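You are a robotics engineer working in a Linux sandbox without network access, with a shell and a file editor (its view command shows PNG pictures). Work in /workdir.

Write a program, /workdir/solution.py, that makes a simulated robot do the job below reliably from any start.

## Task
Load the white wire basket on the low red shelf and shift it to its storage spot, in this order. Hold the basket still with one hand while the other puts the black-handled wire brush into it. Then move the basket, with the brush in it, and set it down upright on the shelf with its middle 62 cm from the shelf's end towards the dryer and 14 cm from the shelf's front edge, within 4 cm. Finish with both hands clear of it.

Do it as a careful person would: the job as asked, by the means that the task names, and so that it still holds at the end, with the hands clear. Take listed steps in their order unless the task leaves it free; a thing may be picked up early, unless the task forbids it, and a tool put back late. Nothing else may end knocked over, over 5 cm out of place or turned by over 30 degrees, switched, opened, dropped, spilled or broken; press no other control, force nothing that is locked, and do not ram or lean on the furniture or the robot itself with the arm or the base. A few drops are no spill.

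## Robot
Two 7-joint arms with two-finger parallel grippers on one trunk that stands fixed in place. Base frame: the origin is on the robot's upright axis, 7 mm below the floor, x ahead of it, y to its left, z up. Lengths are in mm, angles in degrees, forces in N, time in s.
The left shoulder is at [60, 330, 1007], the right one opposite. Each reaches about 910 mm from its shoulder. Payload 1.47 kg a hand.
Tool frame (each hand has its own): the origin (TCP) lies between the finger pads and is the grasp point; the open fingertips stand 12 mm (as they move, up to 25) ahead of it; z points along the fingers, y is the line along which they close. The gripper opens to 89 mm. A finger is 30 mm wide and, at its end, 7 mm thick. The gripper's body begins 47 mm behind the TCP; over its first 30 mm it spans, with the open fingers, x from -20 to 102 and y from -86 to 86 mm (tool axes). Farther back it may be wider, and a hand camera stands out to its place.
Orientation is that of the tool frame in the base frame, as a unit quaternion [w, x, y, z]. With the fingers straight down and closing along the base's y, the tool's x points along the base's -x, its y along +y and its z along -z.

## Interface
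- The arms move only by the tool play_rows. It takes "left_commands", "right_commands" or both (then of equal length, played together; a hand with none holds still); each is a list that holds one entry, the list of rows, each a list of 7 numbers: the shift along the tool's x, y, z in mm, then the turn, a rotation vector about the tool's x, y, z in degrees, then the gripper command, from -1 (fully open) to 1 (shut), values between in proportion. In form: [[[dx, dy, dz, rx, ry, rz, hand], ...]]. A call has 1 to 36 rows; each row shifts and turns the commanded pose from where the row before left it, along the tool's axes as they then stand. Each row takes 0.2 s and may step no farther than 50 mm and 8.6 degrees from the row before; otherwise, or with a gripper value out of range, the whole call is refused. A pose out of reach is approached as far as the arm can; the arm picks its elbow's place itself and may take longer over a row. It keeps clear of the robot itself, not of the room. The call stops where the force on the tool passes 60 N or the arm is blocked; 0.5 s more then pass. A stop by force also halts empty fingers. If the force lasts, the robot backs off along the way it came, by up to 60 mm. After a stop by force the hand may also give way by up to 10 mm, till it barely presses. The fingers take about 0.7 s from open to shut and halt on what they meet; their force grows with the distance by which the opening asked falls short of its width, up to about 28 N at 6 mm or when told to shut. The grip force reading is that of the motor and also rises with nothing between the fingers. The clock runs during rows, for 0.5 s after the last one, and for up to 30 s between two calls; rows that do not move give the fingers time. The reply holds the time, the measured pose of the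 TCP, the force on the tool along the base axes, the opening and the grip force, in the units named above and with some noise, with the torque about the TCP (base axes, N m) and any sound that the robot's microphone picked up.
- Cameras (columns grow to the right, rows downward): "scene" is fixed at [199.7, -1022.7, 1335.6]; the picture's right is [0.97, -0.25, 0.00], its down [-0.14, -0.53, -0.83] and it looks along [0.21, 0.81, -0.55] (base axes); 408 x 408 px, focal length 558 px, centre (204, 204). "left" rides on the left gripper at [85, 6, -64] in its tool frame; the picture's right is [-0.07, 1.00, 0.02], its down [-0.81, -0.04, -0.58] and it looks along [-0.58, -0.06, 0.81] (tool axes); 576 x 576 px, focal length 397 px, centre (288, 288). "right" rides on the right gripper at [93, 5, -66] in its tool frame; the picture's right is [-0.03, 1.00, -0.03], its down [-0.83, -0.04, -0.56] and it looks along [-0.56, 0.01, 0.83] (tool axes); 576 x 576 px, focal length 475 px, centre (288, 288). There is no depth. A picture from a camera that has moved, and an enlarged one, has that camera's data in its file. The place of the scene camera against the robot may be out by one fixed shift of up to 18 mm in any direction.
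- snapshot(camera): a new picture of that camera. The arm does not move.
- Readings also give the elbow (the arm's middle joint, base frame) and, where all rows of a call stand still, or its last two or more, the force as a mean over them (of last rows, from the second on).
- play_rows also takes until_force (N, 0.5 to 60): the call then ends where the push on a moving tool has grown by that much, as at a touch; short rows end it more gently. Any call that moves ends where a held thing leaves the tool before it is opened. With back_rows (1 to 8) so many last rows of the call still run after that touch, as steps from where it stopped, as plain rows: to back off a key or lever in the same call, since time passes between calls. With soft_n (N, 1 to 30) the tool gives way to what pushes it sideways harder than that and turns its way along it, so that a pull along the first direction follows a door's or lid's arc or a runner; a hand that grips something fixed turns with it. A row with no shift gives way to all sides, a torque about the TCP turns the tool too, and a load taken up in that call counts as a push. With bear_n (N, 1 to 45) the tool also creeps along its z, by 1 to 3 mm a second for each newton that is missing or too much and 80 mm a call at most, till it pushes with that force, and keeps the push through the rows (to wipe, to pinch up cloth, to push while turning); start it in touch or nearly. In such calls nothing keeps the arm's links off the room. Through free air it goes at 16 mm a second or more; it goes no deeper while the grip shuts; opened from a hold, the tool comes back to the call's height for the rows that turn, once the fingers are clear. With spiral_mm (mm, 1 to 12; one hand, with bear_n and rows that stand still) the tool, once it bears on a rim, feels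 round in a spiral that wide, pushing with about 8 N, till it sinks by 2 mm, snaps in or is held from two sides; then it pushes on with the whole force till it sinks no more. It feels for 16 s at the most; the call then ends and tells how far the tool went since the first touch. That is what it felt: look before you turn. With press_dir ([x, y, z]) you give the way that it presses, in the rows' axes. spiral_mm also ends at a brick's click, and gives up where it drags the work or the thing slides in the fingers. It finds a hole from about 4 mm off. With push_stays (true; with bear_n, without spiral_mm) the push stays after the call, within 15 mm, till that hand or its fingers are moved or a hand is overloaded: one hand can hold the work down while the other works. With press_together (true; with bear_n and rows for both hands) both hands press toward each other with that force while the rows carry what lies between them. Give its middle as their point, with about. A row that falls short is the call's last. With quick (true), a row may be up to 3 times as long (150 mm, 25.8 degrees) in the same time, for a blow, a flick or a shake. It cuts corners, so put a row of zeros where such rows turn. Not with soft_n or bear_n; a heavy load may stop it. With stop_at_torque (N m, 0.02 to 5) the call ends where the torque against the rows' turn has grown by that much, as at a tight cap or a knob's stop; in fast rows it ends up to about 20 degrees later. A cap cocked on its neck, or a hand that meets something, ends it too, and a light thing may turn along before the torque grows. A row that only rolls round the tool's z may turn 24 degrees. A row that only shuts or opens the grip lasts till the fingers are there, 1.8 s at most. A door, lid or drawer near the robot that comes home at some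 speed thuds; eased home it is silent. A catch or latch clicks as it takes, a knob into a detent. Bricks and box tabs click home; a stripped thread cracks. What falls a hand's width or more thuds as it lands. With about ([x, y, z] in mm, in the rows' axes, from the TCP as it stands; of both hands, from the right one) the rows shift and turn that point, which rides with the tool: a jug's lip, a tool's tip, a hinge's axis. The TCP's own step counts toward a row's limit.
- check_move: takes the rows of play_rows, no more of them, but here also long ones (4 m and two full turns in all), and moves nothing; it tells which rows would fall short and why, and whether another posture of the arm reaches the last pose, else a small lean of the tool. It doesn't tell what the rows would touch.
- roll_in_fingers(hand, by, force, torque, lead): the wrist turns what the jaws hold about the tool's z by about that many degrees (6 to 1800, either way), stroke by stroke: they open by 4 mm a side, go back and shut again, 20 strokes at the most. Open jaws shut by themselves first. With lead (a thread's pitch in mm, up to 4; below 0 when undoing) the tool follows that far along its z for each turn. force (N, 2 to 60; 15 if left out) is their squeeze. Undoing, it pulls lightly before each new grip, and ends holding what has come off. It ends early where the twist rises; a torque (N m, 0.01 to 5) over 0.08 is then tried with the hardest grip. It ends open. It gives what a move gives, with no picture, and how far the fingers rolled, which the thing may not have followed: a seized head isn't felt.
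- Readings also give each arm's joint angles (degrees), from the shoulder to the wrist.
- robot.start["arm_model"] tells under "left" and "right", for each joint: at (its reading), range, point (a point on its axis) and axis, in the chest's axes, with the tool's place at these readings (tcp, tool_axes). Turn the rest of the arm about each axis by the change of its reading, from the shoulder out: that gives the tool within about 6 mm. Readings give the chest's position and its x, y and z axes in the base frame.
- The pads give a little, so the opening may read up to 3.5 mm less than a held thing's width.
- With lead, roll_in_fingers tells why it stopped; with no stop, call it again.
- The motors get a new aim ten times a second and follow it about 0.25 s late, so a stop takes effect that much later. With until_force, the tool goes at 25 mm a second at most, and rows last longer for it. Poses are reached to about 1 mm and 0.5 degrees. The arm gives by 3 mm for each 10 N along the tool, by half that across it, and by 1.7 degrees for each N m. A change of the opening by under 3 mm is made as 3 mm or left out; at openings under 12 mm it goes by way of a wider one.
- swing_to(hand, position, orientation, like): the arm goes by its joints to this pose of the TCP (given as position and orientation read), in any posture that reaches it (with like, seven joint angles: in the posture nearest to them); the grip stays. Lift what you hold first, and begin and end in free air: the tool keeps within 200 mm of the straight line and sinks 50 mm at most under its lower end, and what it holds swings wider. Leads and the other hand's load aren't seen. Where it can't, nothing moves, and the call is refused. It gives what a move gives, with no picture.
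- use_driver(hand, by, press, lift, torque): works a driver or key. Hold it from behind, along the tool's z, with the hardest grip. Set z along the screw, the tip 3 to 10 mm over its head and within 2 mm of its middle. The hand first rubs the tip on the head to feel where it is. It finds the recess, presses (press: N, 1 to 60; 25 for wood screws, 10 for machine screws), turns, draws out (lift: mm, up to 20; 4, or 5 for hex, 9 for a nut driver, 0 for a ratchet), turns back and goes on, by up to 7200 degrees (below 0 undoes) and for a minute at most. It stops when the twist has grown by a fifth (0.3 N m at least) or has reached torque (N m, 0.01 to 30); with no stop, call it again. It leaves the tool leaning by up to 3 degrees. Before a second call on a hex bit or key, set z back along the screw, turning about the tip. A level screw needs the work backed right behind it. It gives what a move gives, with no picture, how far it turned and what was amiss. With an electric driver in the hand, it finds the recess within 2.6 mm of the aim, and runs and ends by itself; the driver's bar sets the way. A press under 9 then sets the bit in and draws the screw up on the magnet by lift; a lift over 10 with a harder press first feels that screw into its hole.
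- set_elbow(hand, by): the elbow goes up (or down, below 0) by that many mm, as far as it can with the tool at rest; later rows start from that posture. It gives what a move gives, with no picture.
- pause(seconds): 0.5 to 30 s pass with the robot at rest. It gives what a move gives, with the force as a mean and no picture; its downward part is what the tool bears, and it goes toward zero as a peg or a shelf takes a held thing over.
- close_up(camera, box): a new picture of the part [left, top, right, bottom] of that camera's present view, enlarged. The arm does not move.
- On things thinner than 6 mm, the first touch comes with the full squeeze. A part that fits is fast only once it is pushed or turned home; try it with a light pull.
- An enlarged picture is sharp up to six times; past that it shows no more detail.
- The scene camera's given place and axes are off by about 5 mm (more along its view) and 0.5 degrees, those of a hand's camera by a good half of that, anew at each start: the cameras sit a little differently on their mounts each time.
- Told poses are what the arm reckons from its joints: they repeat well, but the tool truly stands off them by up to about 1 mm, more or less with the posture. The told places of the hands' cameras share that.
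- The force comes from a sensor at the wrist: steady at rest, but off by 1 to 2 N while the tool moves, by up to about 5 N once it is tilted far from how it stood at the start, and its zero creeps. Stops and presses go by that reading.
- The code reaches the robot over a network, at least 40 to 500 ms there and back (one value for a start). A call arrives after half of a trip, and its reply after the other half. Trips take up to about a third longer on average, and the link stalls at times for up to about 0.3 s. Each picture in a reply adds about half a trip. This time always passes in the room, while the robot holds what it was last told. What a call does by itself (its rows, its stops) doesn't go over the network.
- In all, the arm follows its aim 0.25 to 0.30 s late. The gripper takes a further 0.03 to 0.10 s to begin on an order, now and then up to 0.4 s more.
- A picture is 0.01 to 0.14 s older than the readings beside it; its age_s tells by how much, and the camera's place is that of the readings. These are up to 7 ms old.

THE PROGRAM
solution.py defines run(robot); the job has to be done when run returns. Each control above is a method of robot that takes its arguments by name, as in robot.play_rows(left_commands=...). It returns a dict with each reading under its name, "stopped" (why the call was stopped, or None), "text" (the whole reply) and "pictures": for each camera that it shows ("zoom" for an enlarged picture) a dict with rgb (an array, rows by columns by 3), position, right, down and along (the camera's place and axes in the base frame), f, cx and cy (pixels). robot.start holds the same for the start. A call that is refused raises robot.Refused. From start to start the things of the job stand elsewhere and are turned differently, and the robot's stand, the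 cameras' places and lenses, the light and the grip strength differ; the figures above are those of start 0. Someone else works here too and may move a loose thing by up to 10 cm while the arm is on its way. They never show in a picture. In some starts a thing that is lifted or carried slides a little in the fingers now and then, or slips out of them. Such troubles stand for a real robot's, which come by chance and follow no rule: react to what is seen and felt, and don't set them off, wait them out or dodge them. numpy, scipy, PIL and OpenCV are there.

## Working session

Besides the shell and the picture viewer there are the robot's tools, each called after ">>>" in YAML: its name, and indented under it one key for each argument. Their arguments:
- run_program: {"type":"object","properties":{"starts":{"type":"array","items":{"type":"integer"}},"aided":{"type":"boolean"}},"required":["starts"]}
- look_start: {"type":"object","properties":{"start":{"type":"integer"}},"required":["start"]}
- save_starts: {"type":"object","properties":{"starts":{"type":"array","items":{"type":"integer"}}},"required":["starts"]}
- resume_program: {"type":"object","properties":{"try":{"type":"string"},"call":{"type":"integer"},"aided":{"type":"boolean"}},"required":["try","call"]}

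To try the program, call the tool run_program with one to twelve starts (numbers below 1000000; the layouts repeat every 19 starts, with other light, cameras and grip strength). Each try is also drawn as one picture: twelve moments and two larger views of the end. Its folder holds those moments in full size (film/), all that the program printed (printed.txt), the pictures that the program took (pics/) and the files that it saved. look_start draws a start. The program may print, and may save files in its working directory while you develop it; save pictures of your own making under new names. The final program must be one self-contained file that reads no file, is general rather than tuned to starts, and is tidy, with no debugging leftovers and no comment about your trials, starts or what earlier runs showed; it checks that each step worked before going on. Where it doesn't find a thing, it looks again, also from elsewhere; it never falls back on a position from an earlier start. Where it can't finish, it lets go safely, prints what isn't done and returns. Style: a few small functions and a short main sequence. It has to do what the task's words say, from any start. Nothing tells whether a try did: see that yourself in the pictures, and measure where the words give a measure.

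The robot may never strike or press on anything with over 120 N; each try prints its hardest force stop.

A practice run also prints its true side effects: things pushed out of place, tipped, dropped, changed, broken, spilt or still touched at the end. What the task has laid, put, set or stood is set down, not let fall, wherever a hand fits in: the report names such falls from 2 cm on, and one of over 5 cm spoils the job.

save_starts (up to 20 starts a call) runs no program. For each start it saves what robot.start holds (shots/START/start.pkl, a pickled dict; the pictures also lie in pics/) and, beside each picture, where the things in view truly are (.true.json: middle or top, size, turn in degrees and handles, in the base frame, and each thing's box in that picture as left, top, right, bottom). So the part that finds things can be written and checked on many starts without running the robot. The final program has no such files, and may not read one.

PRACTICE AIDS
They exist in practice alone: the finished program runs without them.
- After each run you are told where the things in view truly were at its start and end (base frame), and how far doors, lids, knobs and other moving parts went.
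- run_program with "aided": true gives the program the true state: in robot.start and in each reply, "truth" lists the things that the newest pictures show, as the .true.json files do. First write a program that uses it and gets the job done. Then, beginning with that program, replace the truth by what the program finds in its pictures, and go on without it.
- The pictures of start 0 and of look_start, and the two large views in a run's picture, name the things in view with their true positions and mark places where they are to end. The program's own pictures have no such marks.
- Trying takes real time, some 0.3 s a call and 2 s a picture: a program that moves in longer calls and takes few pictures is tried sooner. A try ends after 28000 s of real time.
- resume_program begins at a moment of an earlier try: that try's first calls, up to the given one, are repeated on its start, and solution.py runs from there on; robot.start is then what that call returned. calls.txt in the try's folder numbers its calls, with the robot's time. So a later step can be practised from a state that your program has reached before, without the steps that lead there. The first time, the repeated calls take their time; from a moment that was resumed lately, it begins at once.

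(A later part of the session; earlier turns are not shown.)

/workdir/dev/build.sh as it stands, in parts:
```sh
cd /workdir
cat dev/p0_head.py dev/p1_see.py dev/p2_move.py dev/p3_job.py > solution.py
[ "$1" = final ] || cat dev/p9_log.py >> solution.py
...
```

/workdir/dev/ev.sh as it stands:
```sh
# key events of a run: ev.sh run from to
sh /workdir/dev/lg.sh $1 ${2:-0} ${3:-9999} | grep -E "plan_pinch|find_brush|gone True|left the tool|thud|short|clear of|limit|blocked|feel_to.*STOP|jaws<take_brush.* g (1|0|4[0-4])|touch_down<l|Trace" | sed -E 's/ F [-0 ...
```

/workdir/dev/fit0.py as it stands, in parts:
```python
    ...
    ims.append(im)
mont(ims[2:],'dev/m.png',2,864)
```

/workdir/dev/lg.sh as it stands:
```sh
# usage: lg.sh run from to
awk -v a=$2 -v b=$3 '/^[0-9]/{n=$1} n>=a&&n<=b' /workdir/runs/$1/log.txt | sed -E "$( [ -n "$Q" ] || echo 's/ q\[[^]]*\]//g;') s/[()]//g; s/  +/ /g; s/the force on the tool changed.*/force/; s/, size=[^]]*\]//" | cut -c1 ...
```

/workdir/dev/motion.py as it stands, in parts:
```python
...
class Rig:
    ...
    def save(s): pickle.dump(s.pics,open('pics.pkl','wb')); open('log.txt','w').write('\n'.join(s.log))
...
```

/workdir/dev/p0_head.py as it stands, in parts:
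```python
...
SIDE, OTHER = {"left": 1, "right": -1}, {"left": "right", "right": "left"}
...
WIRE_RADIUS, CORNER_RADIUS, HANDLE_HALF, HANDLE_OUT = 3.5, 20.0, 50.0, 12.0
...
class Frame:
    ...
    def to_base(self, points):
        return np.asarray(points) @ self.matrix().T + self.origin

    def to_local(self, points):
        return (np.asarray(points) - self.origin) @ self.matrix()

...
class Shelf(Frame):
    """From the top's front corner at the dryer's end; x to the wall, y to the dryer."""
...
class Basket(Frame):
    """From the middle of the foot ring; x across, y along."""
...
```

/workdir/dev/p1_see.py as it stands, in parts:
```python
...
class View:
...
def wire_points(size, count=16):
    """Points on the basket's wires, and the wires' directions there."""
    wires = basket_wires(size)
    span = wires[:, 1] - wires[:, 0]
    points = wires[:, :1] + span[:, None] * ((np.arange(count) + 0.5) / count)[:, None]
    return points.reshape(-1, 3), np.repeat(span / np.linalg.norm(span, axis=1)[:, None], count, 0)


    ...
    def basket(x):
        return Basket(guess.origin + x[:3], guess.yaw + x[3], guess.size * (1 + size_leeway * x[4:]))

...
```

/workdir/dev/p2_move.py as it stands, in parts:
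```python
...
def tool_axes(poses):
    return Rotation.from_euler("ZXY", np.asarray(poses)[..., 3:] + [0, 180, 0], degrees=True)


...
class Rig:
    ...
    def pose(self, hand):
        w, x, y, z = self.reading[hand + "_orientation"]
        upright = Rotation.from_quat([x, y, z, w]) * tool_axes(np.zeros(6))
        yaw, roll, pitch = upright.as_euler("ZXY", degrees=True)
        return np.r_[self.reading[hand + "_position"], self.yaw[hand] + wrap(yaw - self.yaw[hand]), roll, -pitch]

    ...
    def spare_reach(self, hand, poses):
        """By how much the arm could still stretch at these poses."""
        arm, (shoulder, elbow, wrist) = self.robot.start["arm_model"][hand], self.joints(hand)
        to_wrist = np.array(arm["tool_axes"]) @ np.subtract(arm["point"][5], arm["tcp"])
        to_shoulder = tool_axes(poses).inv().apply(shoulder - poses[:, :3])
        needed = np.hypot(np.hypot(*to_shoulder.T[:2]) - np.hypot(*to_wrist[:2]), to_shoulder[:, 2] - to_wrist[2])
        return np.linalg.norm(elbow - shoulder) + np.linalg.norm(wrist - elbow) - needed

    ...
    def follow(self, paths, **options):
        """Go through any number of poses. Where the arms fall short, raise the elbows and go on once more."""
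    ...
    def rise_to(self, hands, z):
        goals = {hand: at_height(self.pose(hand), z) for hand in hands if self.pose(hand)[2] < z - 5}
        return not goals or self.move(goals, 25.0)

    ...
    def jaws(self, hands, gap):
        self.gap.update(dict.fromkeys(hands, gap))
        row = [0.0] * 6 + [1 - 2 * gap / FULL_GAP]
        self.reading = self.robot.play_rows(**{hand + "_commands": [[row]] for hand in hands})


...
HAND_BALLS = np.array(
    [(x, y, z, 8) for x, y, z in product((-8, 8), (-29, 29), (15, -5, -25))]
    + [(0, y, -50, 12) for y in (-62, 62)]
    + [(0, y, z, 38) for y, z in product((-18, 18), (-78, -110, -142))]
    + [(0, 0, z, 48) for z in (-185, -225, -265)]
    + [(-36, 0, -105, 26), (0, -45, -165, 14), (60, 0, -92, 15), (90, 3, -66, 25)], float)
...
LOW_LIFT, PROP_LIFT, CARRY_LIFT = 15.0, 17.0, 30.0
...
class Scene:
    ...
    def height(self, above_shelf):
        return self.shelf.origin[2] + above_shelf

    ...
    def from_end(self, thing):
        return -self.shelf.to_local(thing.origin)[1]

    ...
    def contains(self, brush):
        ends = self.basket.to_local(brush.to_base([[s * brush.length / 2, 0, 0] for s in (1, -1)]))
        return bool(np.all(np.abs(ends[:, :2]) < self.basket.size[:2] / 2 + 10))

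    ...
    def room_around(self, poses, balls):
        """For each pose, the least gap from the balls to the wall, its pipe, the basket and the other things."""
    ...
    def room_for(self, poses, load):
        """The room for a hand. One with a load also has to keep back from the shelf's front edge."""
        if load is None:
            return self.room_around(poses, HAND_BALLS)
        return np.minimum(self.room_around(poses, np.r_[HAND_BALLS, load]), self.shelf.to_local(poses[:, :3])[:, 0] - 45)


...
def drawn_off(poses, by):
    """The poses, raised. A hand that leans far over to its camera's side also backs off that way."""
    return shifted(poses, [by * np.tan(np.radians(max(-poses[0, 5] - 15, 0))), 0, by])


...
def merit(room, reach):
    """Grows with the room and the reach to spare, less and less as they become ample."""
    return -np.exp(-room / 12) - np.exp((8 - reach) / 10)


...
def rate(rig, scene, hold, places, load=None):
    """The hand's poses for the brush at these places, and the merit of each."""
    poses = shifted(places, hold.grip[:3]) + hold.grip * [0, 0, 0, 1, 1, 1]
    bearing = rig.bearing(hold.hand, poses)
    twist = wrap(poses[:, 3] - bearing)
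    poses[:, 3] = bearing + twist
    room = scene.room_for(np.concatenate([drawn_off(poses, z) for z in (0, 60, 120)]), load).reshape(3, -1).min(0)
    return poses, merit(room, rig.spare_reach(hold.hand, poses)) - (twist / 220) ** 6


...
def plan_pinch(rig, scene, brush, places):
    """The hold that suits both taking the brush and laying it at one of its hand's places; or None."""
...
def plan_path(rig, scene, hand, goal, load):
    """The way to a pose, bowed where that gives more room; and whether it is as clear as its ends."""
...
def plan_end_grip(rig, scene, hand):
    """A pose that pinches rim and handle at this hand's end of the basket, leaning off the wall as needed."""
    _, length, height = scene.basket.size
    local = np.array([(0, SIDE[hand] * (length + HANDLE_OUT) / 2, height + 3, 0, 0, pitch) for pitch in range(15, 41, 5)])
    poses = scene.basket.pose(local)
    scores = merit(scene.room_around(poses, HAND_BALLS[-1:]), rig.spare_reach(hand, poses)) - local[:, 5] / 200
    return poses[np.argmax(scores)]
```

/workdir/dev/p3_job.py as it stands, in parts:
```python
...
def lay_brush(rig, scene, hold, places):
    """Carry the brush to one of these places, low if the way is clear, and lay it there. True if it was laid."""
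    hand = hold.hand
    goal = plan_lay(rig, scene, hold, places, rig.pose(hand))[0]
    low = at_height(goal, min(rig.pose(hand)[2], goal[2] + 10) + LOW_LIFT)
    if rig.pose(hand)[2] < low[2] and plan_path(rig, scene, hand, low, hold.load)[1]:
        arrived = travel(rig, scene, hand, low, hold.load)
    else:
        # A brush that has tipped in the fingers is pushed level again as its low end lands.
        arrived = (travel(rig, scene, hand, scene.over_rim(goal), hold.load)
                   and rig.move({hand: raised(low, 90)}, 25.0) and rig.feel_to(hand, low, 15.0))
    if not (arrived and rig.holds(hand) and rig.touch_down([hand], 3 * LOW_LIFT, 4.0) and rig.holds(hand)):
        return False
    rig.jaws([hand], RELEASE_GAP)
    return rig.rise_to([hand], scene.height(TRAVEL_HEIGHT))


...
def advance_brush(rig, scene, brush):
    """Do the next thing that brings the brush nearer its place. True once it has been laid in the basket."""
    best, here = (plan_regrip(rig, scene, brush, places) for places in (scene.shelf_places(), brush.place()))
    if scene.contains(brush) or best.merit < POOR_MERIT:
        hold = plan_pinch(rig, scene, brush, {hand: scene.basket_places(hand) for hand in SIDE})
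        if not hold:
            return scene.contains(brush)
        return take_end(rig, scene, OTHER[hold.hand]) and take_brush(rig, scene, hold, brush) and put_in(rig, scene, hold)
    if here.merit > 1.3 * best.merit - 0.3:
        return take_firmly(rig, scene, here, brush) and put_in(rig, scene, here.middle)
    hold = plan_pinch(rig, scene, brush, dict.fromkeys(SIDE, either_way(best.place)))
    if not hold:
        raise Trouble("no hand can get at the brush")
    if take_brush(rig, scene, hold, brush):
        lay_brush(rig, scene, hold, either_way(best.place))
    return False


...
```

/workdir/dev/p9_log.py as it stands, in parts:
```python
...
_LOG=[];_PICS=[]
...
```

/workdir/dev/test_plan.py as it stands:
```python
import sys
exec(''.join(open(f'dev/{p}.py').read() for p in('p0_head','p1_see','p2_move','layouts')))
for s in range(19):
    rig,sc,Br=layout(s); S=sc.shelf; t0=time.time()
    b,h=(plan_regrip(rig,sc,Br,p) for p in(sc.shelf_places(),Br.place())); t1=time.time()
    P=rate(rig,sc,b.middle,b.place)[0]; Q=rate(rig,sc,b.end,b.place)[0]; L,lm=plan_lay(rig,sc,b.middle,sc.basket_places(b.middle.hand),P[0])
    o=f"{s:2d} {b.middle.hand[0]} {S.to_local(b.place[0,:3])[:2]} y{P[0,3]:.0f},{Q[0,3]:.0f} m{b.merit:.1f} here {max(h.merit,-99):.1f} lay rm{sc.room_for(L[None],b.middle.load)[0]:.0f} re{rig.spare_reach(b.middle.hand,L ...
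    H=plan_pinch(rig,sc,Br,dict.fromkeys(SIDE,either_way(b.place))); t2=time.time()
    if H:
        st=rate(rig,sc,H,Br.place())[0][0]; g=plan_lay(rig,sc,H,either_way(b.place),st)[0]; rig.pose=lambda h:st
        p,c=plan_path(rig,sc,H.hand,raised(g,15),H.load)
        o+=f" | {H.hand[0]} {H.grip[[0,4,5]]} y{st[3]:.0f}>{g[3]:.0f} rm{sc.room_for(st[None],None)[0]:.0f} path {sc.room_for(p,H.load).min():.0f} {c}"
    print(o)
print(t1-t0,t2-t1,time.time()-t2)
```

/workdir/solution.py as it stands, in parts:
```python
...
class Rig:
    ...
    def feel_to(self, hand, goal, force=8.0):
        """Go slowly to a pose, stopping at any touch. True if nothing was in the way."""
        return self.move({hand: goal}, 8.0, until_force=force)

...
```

```bash
cd /workdir && cp solution.py dev/solution_026.py; cat > dev/err.py <<'E'
import sys,numpy as np
# lines: start bx by sx sy yaw
for l in sys.stdin:
    s,bx,by,sx,sy,a=map(float,l.split()); a=np.radians(a); d=np.array([bx-sx,by-sy])
    v=d@[np.cos(a),np.sin(a)]; u=d@[-np.sin(a),np.cos(a)]-220
    print(f"{s:.0f}: across {v:+.0f} along {u:+.0f} = {np.hypot(u,v):.0f}",end='; ')
E
python3 dev/err.py <<'E'
20 529 -205 506 -419 -5
23 549 -127 563 -337 5
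24 511 -212 482 -425 -7
26 502 -186 477 -398 -6
28 496 -137 491 -349 -2
29 484 -182 464 -400 -6
30 543 -223 521 -441 -5
31 515 -199 496 -415 -4
32 542 -199 522 -418 -5
35 569 -36 592 -258 6
36 561 -150 550 -370 -2
37 553 -154 557 -385 1
E
echo; cat > dev/odd.sh <<'E'
for d in /workdir/runs/$1_start*; do r=$(basename $d); echo "== $r looks $(grep -c find_brush $d/log.txt)"; sh /workdir/dev/lg.sh $r 0 9999 | grep -E "None|gone True|left the tool|thud|short|clear of|limit|blocked|feel_to.*STOP|(travel|rise_to|lift|take_[a-z]*|carry_basket|lay_brush)<.*STOP|touch_down<let|touch_down<lay.* g [0-9]\.|Trace" | sed -E 's/ F [-0-9. ]+ g/ g/; s/<(advance_brush|put_in|take_firmly)//; s/hand out of reach, approached as far as the arm can: row [0-9]+//' | cut -c1-170; done
E
sh dev/odd.sh 026; for s in 28 37; do echo == $s; sh dev/ev.sh 026_start$s; done
```

```text
20: across +4 along -5 = 6; 23: across +4 along -10 = 11; 24: across +3 along -5 = 6; 26: across +3 along -7 = 7; 28: across -2 along -8 = 8; 29: across -3 along -1 = 3; 30: across +3 along -1 = 3; 31: across +4 along -3 = 5; 32: across +1 along -0 = 1; 35: across +0 along +3 = 3; 36: across +3 along +0 = 3; 37: across +0 along +11 = 11; 
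== 026_start20 looks 4
== 026_start23 looks 4
== 026_start24 looks 4
== 026_start26 looks 3
48 t90.8 take_firmly |l 415 -226 714 a 105 0 -27 g 40.7 left  row 9: the arm would meet the other arm; short by 11.0 mm and 0.0 degr
== 026_start28 looks 5
83 t168.8 rise_to<travel |r 474 -228 730 a -106 -0 -15 g 0.0 STOP row 10 right hand: the held thing left the tool; thud
84 t170.1 touch_down<let_go |l 433 407 615 a 16 -1 15 g 14.3 STOP row 3 left hand: force
== 026_start29 looks 3
== 026_start30 looks 4
== 026_start31 looks 4
== 026_start32 looks 4
32 t56.0 travel<lay_brush |r 507 -264 509 a -37 0 -0 g 0.0 STOP row 6 right hand: the held thing left the tool; t
== 026_start35 looks 3
== 026_start36 looks 3
== 026_start37 looks 9
54 t97.6 feel_to<take_brush |l 425 -214 598 a 137 0 -27 g 46.1 STOP row 11 left hand: force
71 t139.0 feel_to<take_brush |l 427 -217 595 a 137 -1 -27 g 46.1 STOP row 12 left hand: force
87 t179.6 feel_to<take_brush |l 427 -218 594 a 136 -1 -27 g 46.1 STOP row 13 left hand: force
103 t219.8 feel_to<take_brush |l 426 -217 595 a 137 -1 -27 g 46.1 STOP row 12 left hand: force
120 t261.8 feel_to<take_brush |l 426 -215 596 a 137 -0 -27 g 46.1 STOP row 12 left hand: force
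== 28
 find_brush Brush[ 438.8, -256.5, 471.7], yaw=-175.44, length=172.64, side=1
 plan_pinch 'right', [-12. , 0. , 12.5, 180. , 0. , 0. ]
31 t61.3 jaws<take_brush |r 450 -256 486 a 5 -0 0 g 18.0
34 t66.6 touch_down<lay_brush |r 480 -218 501 a 73 0 -0 g 18.0 STOP row 3 right hand: force
 find_brush Brush[ 474.3, -234.8, 471.7], yaw=-105.99, length=184.76, side=1
59 t119.2 jaws<take_brush |l 497 -153 490 a 74 0 -27 g 18.0
70 t143.8 jaws<take_brush |r 476 -228 490 a -106 -0 -15 g 18.0
83 t168.8 rise_to<travel |r 474 -228 730 a -106 -0 -15 g 0.0 STOP row 10 right hand: the held thing left the tool; thud
84 t170.1 touch_down<let_go |l 433 407 615 a 16 -1 15 g 14.3 STOP row 3 left hand: force
 find_brush Brush[ 469.1, -231.6, 471.7], yaw=-101.60, length=185.71, side=1
108 t222.8 jaws<take_brush |l 487 -149 491 a 79 -0 -27 g 18.0
119 t247.2 jaws<take_brush |r 471 -225 490 a -102 0 -15 g 17.7
135 t284.4 touch_down<lay_brush |r 481 193 495 a -95 -0 -15 g 17.7 STOP row 8 right hand: force
 find_brush Brush[477.2, 187.8, 471.7], yaw=-96.95, length=189.37, side=1
 find_brush Brush[ 476.1, -181.8, 471.7], yaw=-112.50, length=189.41, side=1
== 37
 find_brush Brush[ 509.4, -316.5, 475.1], yaw=-0.00, length=173.20, side=1
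 plan_pinch 'right', [-12. , 0. , 12.5, 0. , 0. , 0. ]
31 t52.2 jaws<take_brush |r 498 -317 493 a -0 0 0 g 18.1
34 t57.7 touch_down<lay_brush |r 498 -276 493 a -44 0 -0 g 18.1 STOP row 10 right hand: force
 find_brush Brush[ 500.7, -284.5, 475.1], yaw=-43.40, length=184.00, side=1
54 t97.6 feel_to<take_brush |l 425 -214 598 a 137 0 -27 g 46.1 STOP row 11 left hand: force
 find_brush Brush[ 501.5, -284.8, 475.1], yaw=-43.19, length=181.55, side=1
71 t139.0 feel_to<take_brush |l 427 -217 595 a 137 -1 -27 g 46.1 STOP row 12 left hand: force
 find_brush Brush[ 501.7, -285.8, 475.1], yaw=-43.64, length=182.83, side=1
87 t179.6 feel_to<take_brush |l 427 -218 594 a 136 -1 -27 g 46.1 STOP row 13 left hand: force
 find_brush Brush[ 501.3, -285.1, 475.1], yaw=-43.36, length=181.69, side=1
103 t219.8 feel_to<take_brush |l 426 -217 595 a 137 -1 -27 g 46.1 STOP row 12 left hand: force
 find_brush Brush[ 500.5, -284.5, 475.1], yaw=-43.45, length=183.45, side=1
120 t261.8 feel_to<take_brush |l 426 -215 596 a 137 -0 -27 g 46.1 STOP row 12 left hand: force
 find_brush Brush[ 501.6, -285.9, 475.1], yaw=-43.22, length=182.09, side=1
141 t310.5 jaws<take_brush |l 440 -228 497 a 137 0 -27 g 18.1
152 t330.9 jaws<take_brush |r 496 -281 495 a -43 0 -15 g 18.1
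168 t365.8 touch_down<lay_brush |r 509 17 501 a -83 0 -15 g 18.1 STOP row 7 right hand: force
 find_brush Brush[510.5, 12.7, 475.1], yaw=-83.14, length=190.67, side=1
 find_brush Brush[ 550.4, -188.2, 475.1], yaw=-70.40, length=185.01, side=1
```

```bash
cd /workdir; sh dev/lg.sh 026_start37 0 150 | grep -E "find_shelf|fit_basket|plan_regrip|feel_to.*STOP" | cut -c1-130 | tail -32; grep -m1 -A3 "size=" runs/026_start37/log.txt | cut -c1-200; ls runs/026_start37/film
```

```text
 find_shelf Shelf[402.2, 453.1, 464.5], yaw=1.0, depth=285.0
 find_shelf Shelf[403.2, 452.1, 464.5], yaw=1.0, depth=283.0
 fit_basket Basket[521.7, 45.7, 468.6], yaw=-13.04, 0.70
 fit_basket Basket[519.3, 35.5, 469.1], yaw=-13.05, 0.82
 fit_basket Basket[509.8, 26.8, 468.1], yaw=-12.99, 0.47
 find_shelf Shelf[403.2, 450.1, 465.6], yaw=1.0, depth=283.0
 fit_basket Basket[519.1, 35.5, 469.1], yaw=-12.98, 0.90
 plan_regrip 'right', [ 90., -736.], 316.0, -1.23
 plan_regrip 'right', [ 92.8, -768.3], -0.00, -150.34
 fit_basket Basket[519.4, 35.4, 469.1], yaw=-12.99, 0.85
 plan_regrip 'right', [ 90. , -736.2], 316.0, -1.23
 plan_regrip 'right', [ 84.7, -736.2], -43.40, -1.64
54 t97.6 feel_to<take_brush |l 425 -214 598 a 137 0 -27 F -0.9 -0.3 1.0 g 46.1 STOP row 11 left hand: force
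 fit_basket Basket[519.2, 35.5, 469.5], yaw=-13.05, 0.86
 plan_regrip 'right', [ 90. , -736.1], 316.0, -1.23
 plan_regrip 'right', [ 85.4, -736.5], -43.19, -1.61
71 t139.0 feel_to<take_brush |l 427 -217 595 a 137 -1 -27 F -0.4 -0.1 -0.3 g 46.1 STOP row 12 left hand: force
 fit_basket Basket[519.3, 35.4, 469.3], yaw=-13.03, 0.87
 plan_regrip 'right', [ 90. , -736.2], 316.0, -1.23
 plan_regrip 'right', [ 85.7, -737.5], -43.64, -1.65
87 t179.6 feel_to<take_brush |l 427 -218 594 a 136 -1 -27 F -0.4 -0.5 -0.4 g 46.1 STOP row 13 left hand: force
 fit_basket Basket[519.2, 35.6, 469.3], yaw=-13.05, 0.88
 plan_regrip 'right', [ 90. , -735.9], 316.0, -1.23
 plan_regrip 'right', [ 85.3, -736.8], -43.36, -1.62
103 t219.8 feel_to<take_brush |l 426 -217 595 a 137 -1 -27 F -0.7 -0.2 1.4 g 46.1 STOP row 12 left hand: force
 fit_basket Basket[519.2, 35.9, 469.2], yaw=-13.11, 0.89
 plan_regrip 'right', [ 90. , -735.6], 316.0, -1.22
 plan_regrip 'right', [ 84.4, -736.2], -43.45, -1.62
120 t261.8 feel_to<take_brush |l 426 -215 596 a 137 -0 -27 F -0.1 -1.1 0.8 g 46.1 STOP row 12 left hand: force
 fit_basket Basket[519. , 35.8, 469.3], yaw=-13.13, 0.87
 plan_regrip 'right', [ 90. , -735.8], 316.0, -1.23
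 plan_regrip 'right', [ 85.5, -737.6], -43.22, -1.56
    fit_basket (Basket(([521.7,  45.7, 468.6]), yaw=(-13.04), size=([199.6, 337.9, 149.2])), (0.70))
    fit_basket (Basket(([519.3,  35.5, 469.1]), yaw=(-13.05), size=([199.6, 359. , 148.5])), (0.82))
    fit_basket (Basket(([509.8,  26.8, 468.1]), yaw=(-12.99), size=([214.2, 380.2, 149.6])), (0.47))
    find_shelf Shelf(([403.2, 450.1, 465.6]), yaw=(1.0), depth=(283.0))
00_0s.png
01_22s.png
02_51s.png
03_70s.png
04_98s.png
05_131s.png
06_172s.png
07_204s.png
08_246s.png
09_295s.png
10_366s.png
11_429s.png
```

View /workdir/runs/026_start37/film.png

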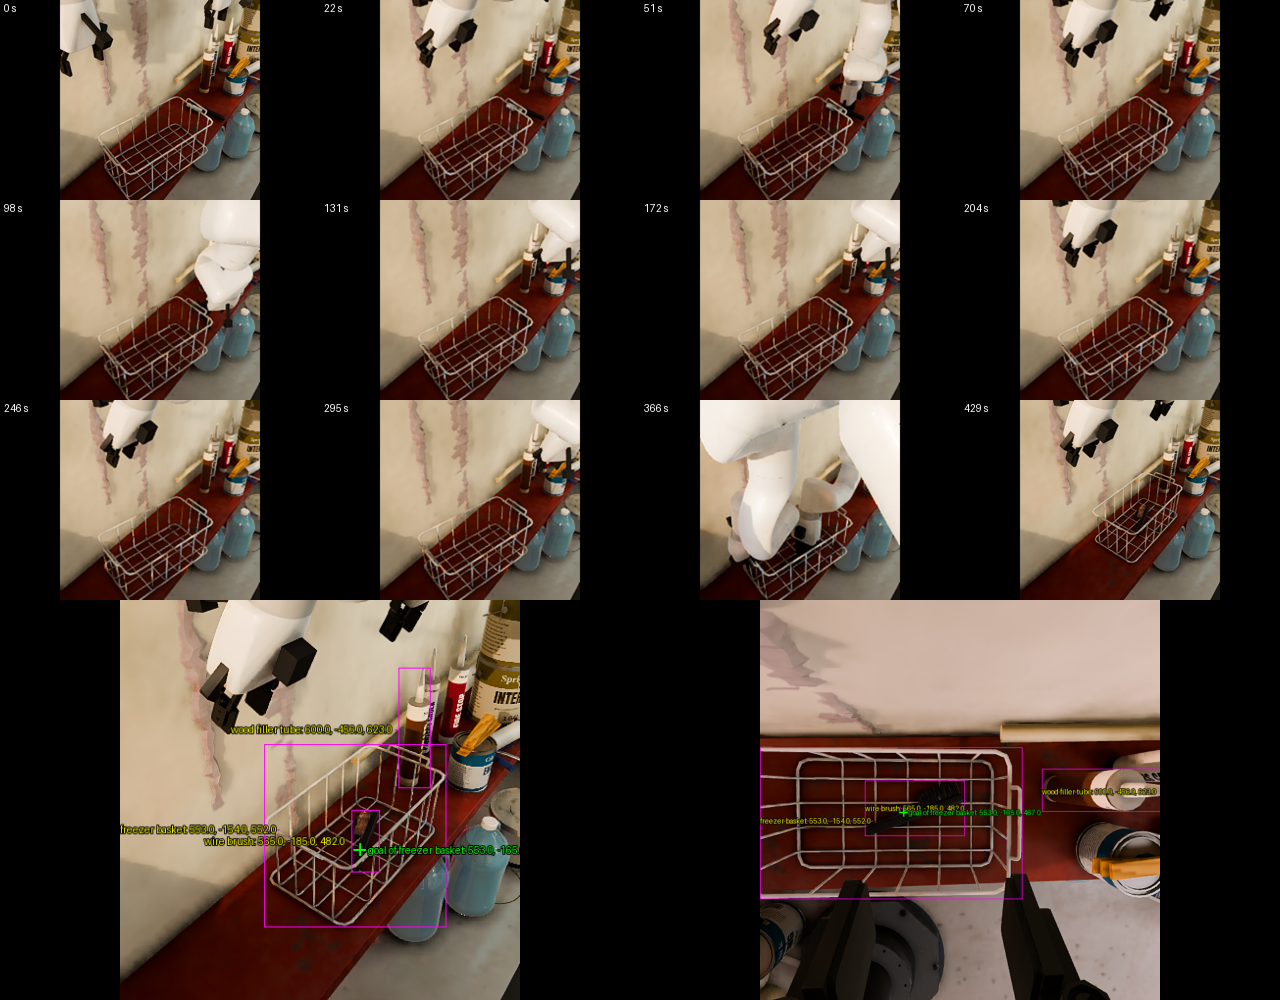

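```bash
cd /workdir && cat > /tmp/a.py <<'E'
exec(''.join(open(f'dev/{p}.py').read() for p in('p0_head','p1_see','p2_move','layouts')))
B=Basket(np.array([519.3,35.5,469.1]),-13.05,np.array([199.6,359,148.5])); S=Shelf(np.array([403.2,450.1,465.6]),1,283); sc=Scene(S,B,np.zeros((0,3)))
for p in([425,-214,598,137,0,-27],[423,-213,608,137,0,-27],[427,-217,590,137,0,-27]):
    p=np.array([p],float); r=np.array([sc.room_around(p,b[None])[0] for b in HAND_BALLS]); i=np.argsort(r)[:4]; print([(HAND_BALLS[k].tolist(),round(r[k])) for k in i])
    w=B.to_base(wire_points(B.size,30)[0]); L=tool_axes(p[0]).inv().apply(w-p[0,:3]); L=L[(np.linalg.norm(L-[50,0,-70],axis=1)<75)]; print(L[::3].round().tolist())
from PIL import Image
a=Image.open('runs/026_start37/film/04_98s.png'); b=Image.open('runs/026_start37/film/01_22s.png'); c=Image.open('runs/026_start37/film/00_0s.png');print(a.size)
W=a.size[0]; M=Image.new('RGB',(1500,500))
for k,(im,box) in enumerate(((a,(.55,.3,1,.75)),(b,(.1,0,.55,.45)),(c,(0,0,.45,.45)))): M.paste(im.crop([int(W*x) for x in box]).resize((500,500),Image.LANCZOS),(500*k,0))
M.save('dev/m.png')
P=pickle.load(open('runs/026_start37/pics.pkl','rb'))
for p in P[:2]:
    st=p['state'];h=p['cam'];w,x,y,z=st[h+'_orientation'];print(h,Rotation.from_quat([x,y,z,w]).inv().apply(np.subtract(p['position'],st[h+'_position'])))
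E
python3 /tmp/a.py
```

```text
[([0.0, 62.0, -50.0, 12.0], 3), ([0.0, 18.0, -78.0, 38.0], 18), ([8.0, 29.0, -25.0, 8.0], 33), ([90.0, 3.0, -66.0, 25.0], 35)]
[[89.0, 61.0, -67.0], [53.0, 58.0, -49.0], [40.0, 66.0, -43.0], [25.0, 58.0, -48.0]]
[([0.0, 62.0, -50.0, 12.0], 12), ([0.0, 18.0, -78.0, 38.0], 25), ([8.0, 29.0, -25.0, 8.0], 30), ([90.0, 3.0, -66.0, 25.0], 36)]
[[64.0, 53.0, -43.0], [51.0, 61.0, -37.0], [28.0, 59.0, -39.0]]
[([0.0, 62.0, -50.0, 12.0], -1), ([0.0, 18.0, -78.0, 38.0], 14), ([0.0, 18.0, -110.0, 38.0], 33), ([90.0, 3.0, -66.0, 25.0], 35)]
[[88.0, 62.0, -76.0], [52.0, 59.0, -58.0], [40.0, 67.0, -51.0], [20.0, 63.0, -54.0], [27.0, 58.0, -58.0]]
(640, 400)
left [ 90.   5. -63.]
right [ 89.   0. -67.]
```

View /workdir/dev/m.png

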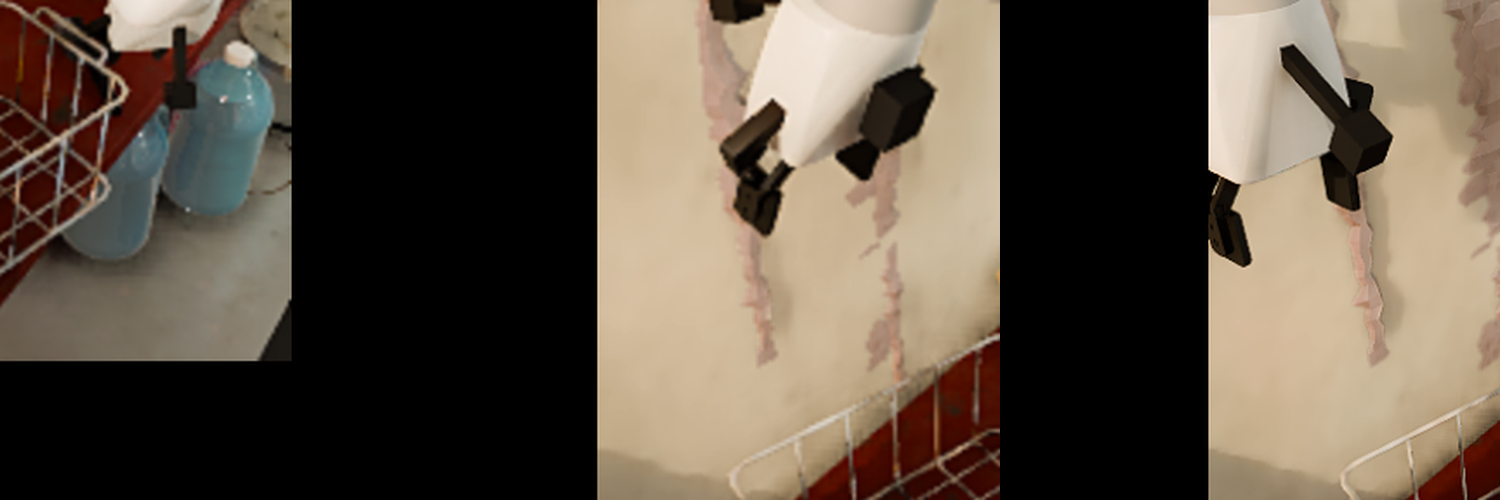

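```bash
cd /workdir && python3 - <<'E'
s=open('dev/p2_move.py').read()
s=s.replace("    + [(0, y, -50, 12) for y in (-62, 62)]","    + [(x, y, -50, 12) for x, y in product((-6, 6), (-62, 62))]")
s=s.replace("return -np.exp(-room / 12) - np.exp((8 - reach) / 10)","return -np.exp((8 - room) / 8) - np.exp((8 - reach) / 10)")
s=s.replace('''    room = scene.room_for(np.concatenate([drawn_off(poses, z) for z in (0, 60, 120)]), load).reshape(3, -1).min(0)
''','''    room = scene.room_for(np.concatenate([drawn_off(poses, 25 * k) for k in range(7)]), load).reshape(7, -1).min(0)
''')
open('dev/p2_move.py','w').write(s)
s=open('dev/test_plan.py').read()
s=s.replace('''    H=plan_pinch(''','''    rm=lambda P:min(sc.room_for(drawn_off(P,z),None)[0] for z in range(0,300,10))
    o+=f" mid {rm(P):.0f}/{rig.spare_reach(b.middle.hand,P)[0]:.0f} end {rm(Q):.0f}/{rig.spare_reach(b.end.hand,Q)[0]:.0f}"
    H=plan_pinch(''')
open('dev/test_plan.py','w').write(s)
E
python3 dev/test_plan.py
```

```text
 0 r [  90. -734.] y-63,117 m-0.6 here -20.4 lay rm24 re81 mid 48/209 end 39/90 | r [-12.   0.   0.] y-101>-63 rm64 path 51 True
 1 r [  90. -717.] y-50,-230 m-0.8 here -99.0 lay rm24 re106 mid 56/181 end 49/54 | r [-12.   0.   0.] y159>130 rm42 path 27 True
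 2 r [  90. -760.] y-27,-207 m-1.5 here -31.6 lay rm24 re111 mid 36/129 end 36/22 | r [-12.   0.   0.] y134>153 rm43 path 19 True
 3 l [  90. -654.] y94,-86 m-1.0 here -5.5 lay rm26 re179 mid 45/48 end 42/134 | r [-12.   0.   0.] y-1>-86 rm81 path 16 True
 4 r [  90. -779.] y-85,95 m-0.8 here -8.7 lay rm26 re56 mid 23/184 end 36/34 | r [-12.   0.   0.] y170>95 rm68 path 40 True
 5 r [  90. -706.] y-82,98 m-0.6 here -99.0 lay rm26 re32 mid 70/224 end 50/62 | r [-12.   0.   0.] y-132>-82 rm28 path 27 True
 6 l [  90. -660.] y90,-90 m-1.2 here -99.0 lay rm25 re95 mid 31/27 end 36/150 | r [-35.   0.  30.] y52>90 rm19 path 7 True
 7 r [  90. -740.] y-81,99 m-0.6 here -1.4 lay rm24 re62 mid 37/228 end 28/60 | r [-12.   0.   0.] y105>99 rm71 path 20 True
 8 l [ 120. -612.] y78,-102 m-1.0 here -92.2 lay rm26 re184 mid 61/79 end 82/189 | l [-12.   0.   0.] y-172>-102 rm50 path 48 True
 9 r [  90. -745.] y-92,88 m-0.9 here -6.3 lay rm17 re24 mid 53/234 end 57/74 | r [-12.   0.   0.] y5>88 rm52 path 44 True
10 r [  90. -760.] y-81,99 m-0.6 here -0.9 lay rm24 re76 mid 28/238 end 43/53 | r [-12.   0.   0.] y91>99 rm72 path 36 True
11 r [  90. -690.] y-65,115 m-0.7 here -9.5 lay rm24 re65 mid 72/182 end 43/53 | r [-12.   0.   0.] y-102>-65 rm80 path 51 True
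12 r [  90. -763.] y-79,101 m-0.7 here -6.1 lay rm24 re102 mid 57/223 end 32/36 | r [-12.  16.   0.] y13>101 rm35 path 35 True
13 r [  90. -732.] y-80,100 m-0.6 here -4.0 lay rm24 re51 mid 42/195 end 44/34 | r [-12.   0.   0.] y3>-80 rm82 path 14 True
14 r [  90. -544.] y-71,109 m-0.8 here -99.0 lay rm24 re132 mid 34/253 end 29/29 | r [-12.   0.   0.] y-74>-71 rm36 path 35 True
15 r [  90. -772.] y-92,88 m-0.8 here -99.0 lay rm24 re29 mid 35/232 end 43/62 | r [-12.   0.   0.] y180>88 rm38 path 35 True
16 l [  90. -662.] y81,-99 m-1.0 here -1.6 lay rm26 re190 mid 47/63 end 37/189 | r [-12.   0.   0.] y86>81 rm40 path 39 True
17 r [  90. -720.] y-62,118 m-0.7 here -0.8 lay rm24 re43 mid 42/163 end 39/70 | r [-12.   0.   0.] y-52>-62 rm62 path 51 True
18 r [  90. -740.] y-29,-209 m-1.4 here -90.4 lay rm24 re119 mid 36/135 end 30/25 | r [-12.   0.   0.] y-1>-29 rm61 path 35 True
2.27936053276062 0.5693643093109131 0.07757735252380371
```

```bash
cd /workdir && cat > dev/jumps.py <<'E'
import glob,re,sys,numpy as np
for d in sorted(sum((glob.glob(f'runs/{p}_start*') for p in sys.argv[1:]),[])):
    B=[]
    for l in open(d+'/log.txt'):
        if 'carry_basket' in l: break
        if 'fit_basket' in l:
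            v=[float(x) for x in re.findall(r'-?\d+\.?\d*',l)]
            if v[-1]>0.55: B.append(v)
    B=np.array(B); print(d[5:].replace('start',''),np.ptp(B[2:,:4],axis=0).round().astype(int),end='; ')
E
python3 dev/jumps.py 022 025 026
```

```text
022_0 [1 1 1 0]; 022_14 [3 1 1 1]; 022_15 [2 9 5 0]; 022_2 [ 8 16 14  1]; 022_6 [0 0 0 0]; 022_8 [1 1 4 1]; 025_0 [6 4 6 1]; 025_15 [ 3 11  7  0]; 025_16 [4 7 4 1]; 025_3 [8 4 4 2]; 025_6 [ 3  8 16  1]; 025_8 [9 6 2 1]; 026_20 [9 5 2 1]; 026_23 [5 7 4 1]; 026_24 [7 5 5 1]; 026_26 [8 9 3 0]; 026_28 [ 5 12  2  0]; 026_29 [ 8 17  4  1]; 026_30 [2 6 3 0]; 026_31 [ 4  4 10  0]; 026_32 [10  9  4  0]; 026_35 [9 9 6 0]; 026_36 [2 3 7 0]; 026_37 [ 5  8 29  1]; 
```

```bash
cd /workdir && for r in 026_start37 026_start29 025_start6; do sh dev/lg.sh $r 0 999 | grep -B1 fit_basket | grep -v "^--" | tr '\n' ' ' | sed -E 's/([0-9]+ snap)/\n\1/g; s/fit_basket Basket//g; s/look<//g' | grep take_end | cut -c1-100; echo; done
```

```text
159 snap left #25 take_end  [518.1, 38.2, 468.3], yaw=-13.36, 0.76 
162 snap left #26 take_end  [519.7, 37.7, 468.3], yaw=-13.33, 0.72 
185 snap left #29 take_end  [519.5, 41.5, 468.1], yaw=-13.17, 0.74 
188 snap left #30 take_end  [520.4, 41.3, 468.6], yaw=-13.21, 0.74 
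194 snap right #31 take_end  [515.3, 43.7, 473.8], yaw=-13.07, 0.86 
197 snap right #32 take_end  [519.2, 40.8, 444.6], yaw=-12.69, 0.70 

53 snap left #12 take_end  [504.4, 121. , 466.1], yaw=-6.03, 0.75 
56 snap left #13 take_end  [504. , 121.2, 465.9], yaw=-6.13, 0.55 
79 snap left #16 take_end  [503.3, 123.8, 466.2], yaw=-6.25, 0.75 
82 snap left #17 take_end  [503.5, 123.9, 465.5], yaw=-6.23, 0.53 
88 snap right #18 take_end  [503.6, 123.6, 469. ], yaw=-5.46, 0.64 
91 snap right #19 take_end  [503.8, 123.7, 464.9], yaw=-5.62, 0.6 

84 snap right #15 take_end  [609.3, 214.9, 470.7], yaw=-4.89, 0.82 
87 snap right #16 take_end  [610.1, 214.1, 468.8], yaw=-5.30, 0.61 
112 snap right #19 take_end  [609.6, 211.7, 471.2], yaw=-5.01, 0.86 
115 snap right #20 take_end  [609.9, 211. , 468.8], yaw=-5.33, 0.71 
146 snap left #24 take_end  [612. , 212.3, 478.2], yaw=-5.10, 0.78 
149 snap left #25 take_end  [612.4, 212.5, 478.5], yaw=-5.00, 0.86 
156 snap right #26 take_end  [610.2, 210.2, 470.6], yaw=-4.71, 0.77 
159 snap right #27 take_end  [611.4, 209.3, 462.8], yaw=-4.92, 0.72 
```

```bash
cd /workdir && python3 - <<'E'
s=open('dev/p2_move.py').read()
s=s.replace('''    local = np.array([(0, SIDE[hand] * (length + HANDLE_OUT) / 2, height + 3, 0, 0, pitch) for pitch in range(15, 41, 5)])
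    poses = scene.basket.pose(local)
    scores = merit(scene.room_around(poses, HAND_BALLS[-1:]), rig.spare_reach(hand, poses)) - local[:, 5] / 200
''','''    poses = scene.basket.pose([(0, SIDE[hand] * (length + HANDLE_OUT) / 2, 0, 0, 0, pitch) for pitch in range(15, 41, 5)])
    poses[:, 2] = scene.height(height + 2 * WIRE_RADIUS)
    scores = merit(scene.room_around(poses, HAND_BALLS[-1:]), rig.spare_reach(hand, poses)) - poses[:, 5] / 200
''')
open('dev/p2_move.py','w').write(s)
s=open('dev/p3_job.py').read()
s=s.replace("here.merit > 1.3 * best.merit - 0.3","here.merit > best.merit - 0.55").replace("3 * LOW_LIFT, 4.0)","3 * LOW_LIFT, 7.0)")
open('dev/p3_job.py','w').write(s)
E
cat > dev/p8_fault.py <<'E'

# ---- fault injection (development only)
_rng=np.random.default_rng()
_state=dict(looks=0,dropped=0)
_la=look_around
def look_around(rig,scene):
    b=_la(rig,scene); _state['looks']+=1
    def moved(t,lo,hi,turn,ok):
        while 1:
            a=_rng.uniform(0,6.28); d=_rng.uniform(15,100); n=replace(t,origin=t.origin+[d*np.cos(a),d*np.sin(a),0],yaw=t.yaw+_rng.uniform(-turn,turn))
            if lo<scene.shelf.to_local(n.origin)[0]<hi and ok(scene.from_end(n)): _LOG.append(f'FAULT None moved {type(t).__name__} {n.origin-t.origin} {n.yaw-t.yaw:.0f}'); return n
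    if 'brush' in MODE and _state['looks'] in(1,3) and not scene.contains(b): b=moved(b,70,200,20,lambda u:scene.from_end(scene.basket)+300<u<840)
    if 'basket' in MODE and (_state['looks']==2 or scene.contains(b) and not _state.get('b')):
        _state['b']=scene.contains(b); scene.basket=moved(scene.basket,85,160,12,lambda u:200<u<440)
    return b
_tr=travel
def travel(rig,scene,hand,goal,load=None):
    if 'drop' in MODE and load is not None and goal[2]>scene.height(200) and not _state['dropped']:
        _state['dropped']=1; rig.rise_to([hand],goal[2]); p=plan_path(rig,scene,hand,goal,load)[0]
        y=scene.basket.to_local(p[:,:3])[:,1]; want=-180+_rng.uniform(-110,110); k=max(2,np.argmin(abs(y-want))+1)
        rig.follow({hand:p[:k]}); rig.jaws([hand],24); rig.jaws([hand],0); _LOG.append(f'FAULT None drop at {y[k-1]:.0f}'); return False
    return _tr(rig,scene,hand,goal,load)
E
cat > dev/build.sh <<'E'
cd /workdir
cat dev/p0_head.py dev/p1_see.py dev/p2_move.py dev/p3_job.py > solution.py
[ "$1" = fault ] && { echo "MODE='$2'" >> solution.py; cat dev/p8_fault.py >> solution.py; }
[ "$1" = final ] || cat dev/p9_log.py >> solution.py
python3 -c "import solution"
E
sh dev/build.sh fault brush,basket
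```

```text
(no output)
```

>>> run_program:
  starts: [2,18,14,8,4,11]
  aided: true

```text
start 2: the program ran to its end; ended at 392 s after 179 calls; force stops 0; side effects: none; picture: runs/027_start2/film.png
truly, at the start (base frame, mm): wire brush middle [528.0, -324.0, 473.0], turned 134.0 degrees; freezer basket middle [526.0, 39.0, 549.0], turned 166.0 degrees; low red shelf top [563.0, -360.0, 464.0], turned 3.0 degrees; stir stick middle [500.0, -556.0, 599.0], turned 8.0 degrees; stir stick middle [495.0, -552.0, 589.0], turned 4.0 degrees; stir stick middle [491.0, -548.0, 583.0], turned 0.0 degrees; caulking gun trigger middle [445.0, -672.0, 493.0], turned to -0.0 degrees (shut 0.0, open 20.0); enamel paint can middle [494.0, -528.0, 522.0], turned -77.0 degrees; fire stop tube middle [608.0, -679.0, 608.0], turned -92.0 degrees; caulking gun middle [464.0, -719.0, 493.0], turned -11.0 degrees; used caulk cartridge middle [496.0, -782.0, 489.0], turned -11.0 degrees; painters caulk tube middle [644.0, -572.0, 608.0], turned -70.0 degrees
truly, at the end (base frame, mm): wire brush middle [526.0, -145.0, 479.0], turned 114.0 degrees; freezer basket middle [558.0, -140.0, 549.0], turned -176.0 degrees; low red shelf top [563.0, -360.0, 464.0], turned 3.0 degrees
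truly, parts that move: caulking gun trigger turns from 0 (shut) to 20 (open) degrees: -0 at the start, -0 to -0 on the way, -0 at the end
Done: the basket stands at its storage spot with the brush in it.

start 18: the program ran to its end; ended at 435 s after 204 calls; force stops 0; side effects: none; picture: runs/027_start18/film.png
truly, at the start (base frame, mm): wire brush middle [508.0, -302.0, 476.0], turned -1.0 degrees; freezer basket middle [519.0, 34.0, 552.0], turned -13.0 degrees; low red shelf top [557.0, -385.0, 467.0], turned 1.0 degrees; wood filler tube middle [600.0, -456.0, 623.0], turned -71.0 degrees; stir stick middle [486.0, -579.0, 606.0], turned 6.0 degrees; stir stick middle [482.0, -575.0, 597.0], turned 2.0 degrees; stir stick middle [478.0, -571.0, 591.0], turned -2.0 degrees; painters caulk tube middle [637.0, -581.0, 623.0], turned -127.0 degrees; enamel paint can middle [482.0, -551.0, 528.0], turned -79.0 degrees
truly, at the end (base frame, mm): wire brush middle [566.0, -197.0, 482.0], turned -67.0 degrees; freezer basket middle [556.0, -165.0, 552.0], turned 2.0 degrees; wood filler tube middle [600.0, -456.0, 623.0], turned -71.0 degrees
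Done: the basket stands at its storage spot with the brush in it.

start 14: the program ran to its end; ended at 491 s after 228 calls; force stops 0; side effects: none; picture: runs/027_start14/film.png
truly, at the start (base frame, mm): wire brush middle [283.0, -515.0, 478.0], turned 106.0 degrees; freezer basket middle [616.0, -209.0, 553.0], turned -37.0 degrees; low red shelf top [227.0, -634.0, 469.0], turned -41.0 degrees; stir stick middle [45.0, -731.0, 605.0], turned -36.0 degrees; stir stick middle [44.0, -725.0, 595.0], turned -40.0 degrees; stir stick middle [44.0, -719.0, 589.0], turned -44.0 degrees; painters caulk tube middle [152.0, -842.0, 613.0], turned -177.0 degrees; wood filler tube middle [211.0, -786.0, 613.0], turned -89.0 degrees; fire stop tube middle [25.0, -888.0, 613.0], turned -150.0 degrees; enamel paint can middle [60.0, -707.0, 528.0], turned -121.0 degrees; caulking gun trigger middle [-76.0, -776.0, 498.0], turned to -0.0 degrees (shut 0.0, open 20.0); caulking gun middle [-95.0, -823.0, 498.0], turned -55.0 degrees; interior paint can middle [-139.0, -1051.0, 757.0], turned -141.0 degrees; used caulk cartridge middle [-115.0, -890.0, 494.0], turned -55.0 degrees
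truly, at the end (base frame, mm): wire brush middle [367.0, -472.0, 484.0], turned 69.0 degrees; freezer basket middle [370.0, -477.0, 553.0], turned -41.0 degrees; low red shelf top [227.0, -634.0, 469.0], turned -41.0 degrees; wood filler tube middle [211.0, -786.0, 613.0], turned -89.0 degrees; stir stick middle [45.0, -731.0, 605.0], turned -36.0 degrees; stir stick middle [44.0, -725.0, 595.0], turned -40.0 degrees; stir stick middle [44.0, -719.0, 589.0], turned -44.0 degrees; painters caulk tube middle [152.0, -842.0, 613.0], turned -177.0 degrees; enamel paint can middle [60.0, -707.0, 528.0], turned -121.0 degrees; fire stop tube middle [25.0, -888.0, 613.0], turned -150.0 degrees
truly, parts that move: caulking gun trigger turns from 0 (shut) to 20 (open) degrees: -0 at the start, -0 to -0 on the way, -0 at the end
Done: the basket stands at its storage spot with the brush in it.

start 8: the program ran to its end; ended at 340 s after 178 calls; force stops 0; side effects: none; picture: runs/027_start8/film.png
truly, at the start (base frame, mm): wire brush middle [539.0, -74.0, 485.0], turned -172.0 degrees; freezer basket middle [499.0, 345.0, 561.0], turned -2.0 degrees; low red shelf top [553.0, -281.0, 476.0], turned 3.0 degrees; wood filler tube middle [616.0, -342.0, 627.0], turned -81.0 degrees
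truly, at the end (base frame, mm): wire brush middle [552.0, -61.0, 491.0], turned -87.0 degrees; freezer basket middle [545.0, -59.0, 561.0], turned 3.0 degrees; low red shelf top [553.0, -281.0, 476.0], turned 3.0 degrees; wood filler tube middle [616.0, -342.0, 627.0], turned -81.0 degrees
truly, parts that move: caulking gun trigger turns from 0 (shut) to 20 (open) degrees: -0 at the start, -0 to -0 on the way, -0 at the end
Done: the basket stands at its storage spot with the brush in it.

start 4: the program ran to its end; ended at 356 s after 173 calls; force stops 0; side effects: none; picture: runs/027_start4/film.png
truly, at the start (base frame, mm): wire brush middle [561.0, -256.0, 480.0], turned -10.0 degrees; freezer basket middle [477.0, 178.0, 556.0], turned 1.0 degrees; low red shelf top [563.0, -337.0, 471.0], turned 5.0 degrees; wood filler tube middle [599.0, -422.0, 607.0], turned -108.0 degrees
truly, at the end (base frame, mm): wire brush middle [561.0, -147.0, 486.0], turned -66.0 degrees; freezer basket middle [548.0, -111.0, 556.0], turned 4.0 degrees; low red shelf top [563.0, -337.0, 471.0], turned 5.0 degrees; wood filler tube middle [599.0, -422.0, 607.0], turned -108.0 degrees
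truly, parts that move: caulking gun trigger turns from 0 (shut) to 20 (open) degrees: -0 at the start, -0 to -0 on the way, -0 at the end
Done: the basket stands at its storage spot with the brush in it.

start 11: the program ran to its end; ended at 305 s after 170 calls; force stops 0; side effects: none; picture: runs/027_start11/film.png
truly, at the start (base frame, mm): wire brush middle [483.0, -321.0, 478.0], turned 78.0 degrees; freezer basket middle [541.0, 109.0, 554.0], turned -11.0 degrees; low red shelf top [521.0, -441.0, 469.0], turned -5.0 degrees; wood filler tube middle [589.0, -512.0, 607.0], turned -73.0 degrees
truly, at the end (base frame, mm): wire brush middle [514.0, -239.0, 484.0], turned 106.0 degrees; freezer basket middle [541.0, -223.0, 554.0], turned -5.0 degrees; low red shelf top [521.0, -441.0, 469.0], turned -5.0 degrees; wood filler tube middle [589.0, -512.0, 607.0], turned -73.0 degrees
Done: the basket stands at its storage spot with the brush in it.
```

```bash
cd /workdir && sh dev/odd.sh 027 | cut -c1-120; sh dev/build.sh fault drop
```

```text
== 027_start11 looks 6
FAULT None moved Brush [-5.2 88. 0. ] -9
 brush_is_gone True
FAULT None moved Basket [ 32.5 -15.6 0. ] -9
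FAULT None moved Brush [68.8 61.2 0. ] -6
 brush_is_gone True
FAULT None moved Basket [15. -4.9 0. ] -11
== 027_start14 looks 8
FAULT None moved Brush [20.3 5.4 0. ] -6
 brush_is_gone True
FAULT None moved Basket [17.8 59.9 0. ] -0
49 t110.7 travel<travel |r 382 -407 511 a -72 0 -0 g 0.0 STOP row 5 right hand: the held thing left the tool; t
FAULT None moved Brush [-19.3 -44.5 0. ] 4
 brush_is_gone True
142 t317.4 feel_to<lay_brush |r 591 -229 586 a -107 0 -15 g 0.0 STOP row 3 right hand: the held thing left the tool; t
143 t319.0 touch_down<let_go |l 728 -60 627 a -37 -1 35 g 14.4 STOP row 4 left hand: force
FAULT None moved Basket [-55.4 -63.8 0. ] 6
222 t484.6 rise_to<travel |r 251 -616 834 a -40 1 29 g 50.4 right  row 1: joint 1, 5 at its end 1 is at the shoulder; sh
225 t488.1 rise_to<travel |r 251 -616 835 a -40 1 29 g 50.4 right  row 1: joint 1, 5 at its end 1 is at the shoulder; sh
== 027_start18 looks 8
FAULT None moved Brush [ 45.7 -48.4 0. ] 7
 brush_is_gone True
FAULT None moved Basket [ 9.9 -12.5 0. ] 7
FAULT None moved Brush [ 30.5 -84.2 0. ] 8
 brush_is_gone True
FAULT None moved Basket [22.9 31.9 0. ] -12
== 027_start2 looks 6
FAULT None moved Brush [59. 0.1 0. ] 4
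 brush_is_gone True
FAULT None moved Basket [24.4 54.2 0. ] -2
FAULT None moved Brush [ 5. -30.4 0. ] -1
FAULT None moved Basket [-32. 84.2 0. ] -1
== 027_start4 looks 6
FAULT None moved Brush [ 19.6 -22.5 0. ] -12
 brush_is_gone True
FAULT None moved Basket [ 46.1 -36.5 0. ] -4
FAULT None moved Brush [ 7.4 -65.8 0. ] -11
 brush_is_gone True
FAULT None moved Basket [24.2 10. 0. ] -10
== 027_start8 looks 6
FAULT None moved Brush [ 15.8 -52. 0. ] 20
 brush_is_gone True
FAULT None moved Basket [ 0.1 -88.9 0. ] 0
FAULT None moved Brush [ 12.7 -47.4 0. ] 4
 brush_is_gone True
FAULT None moved Basket [-27.8 -39.4 0. ] -1
```

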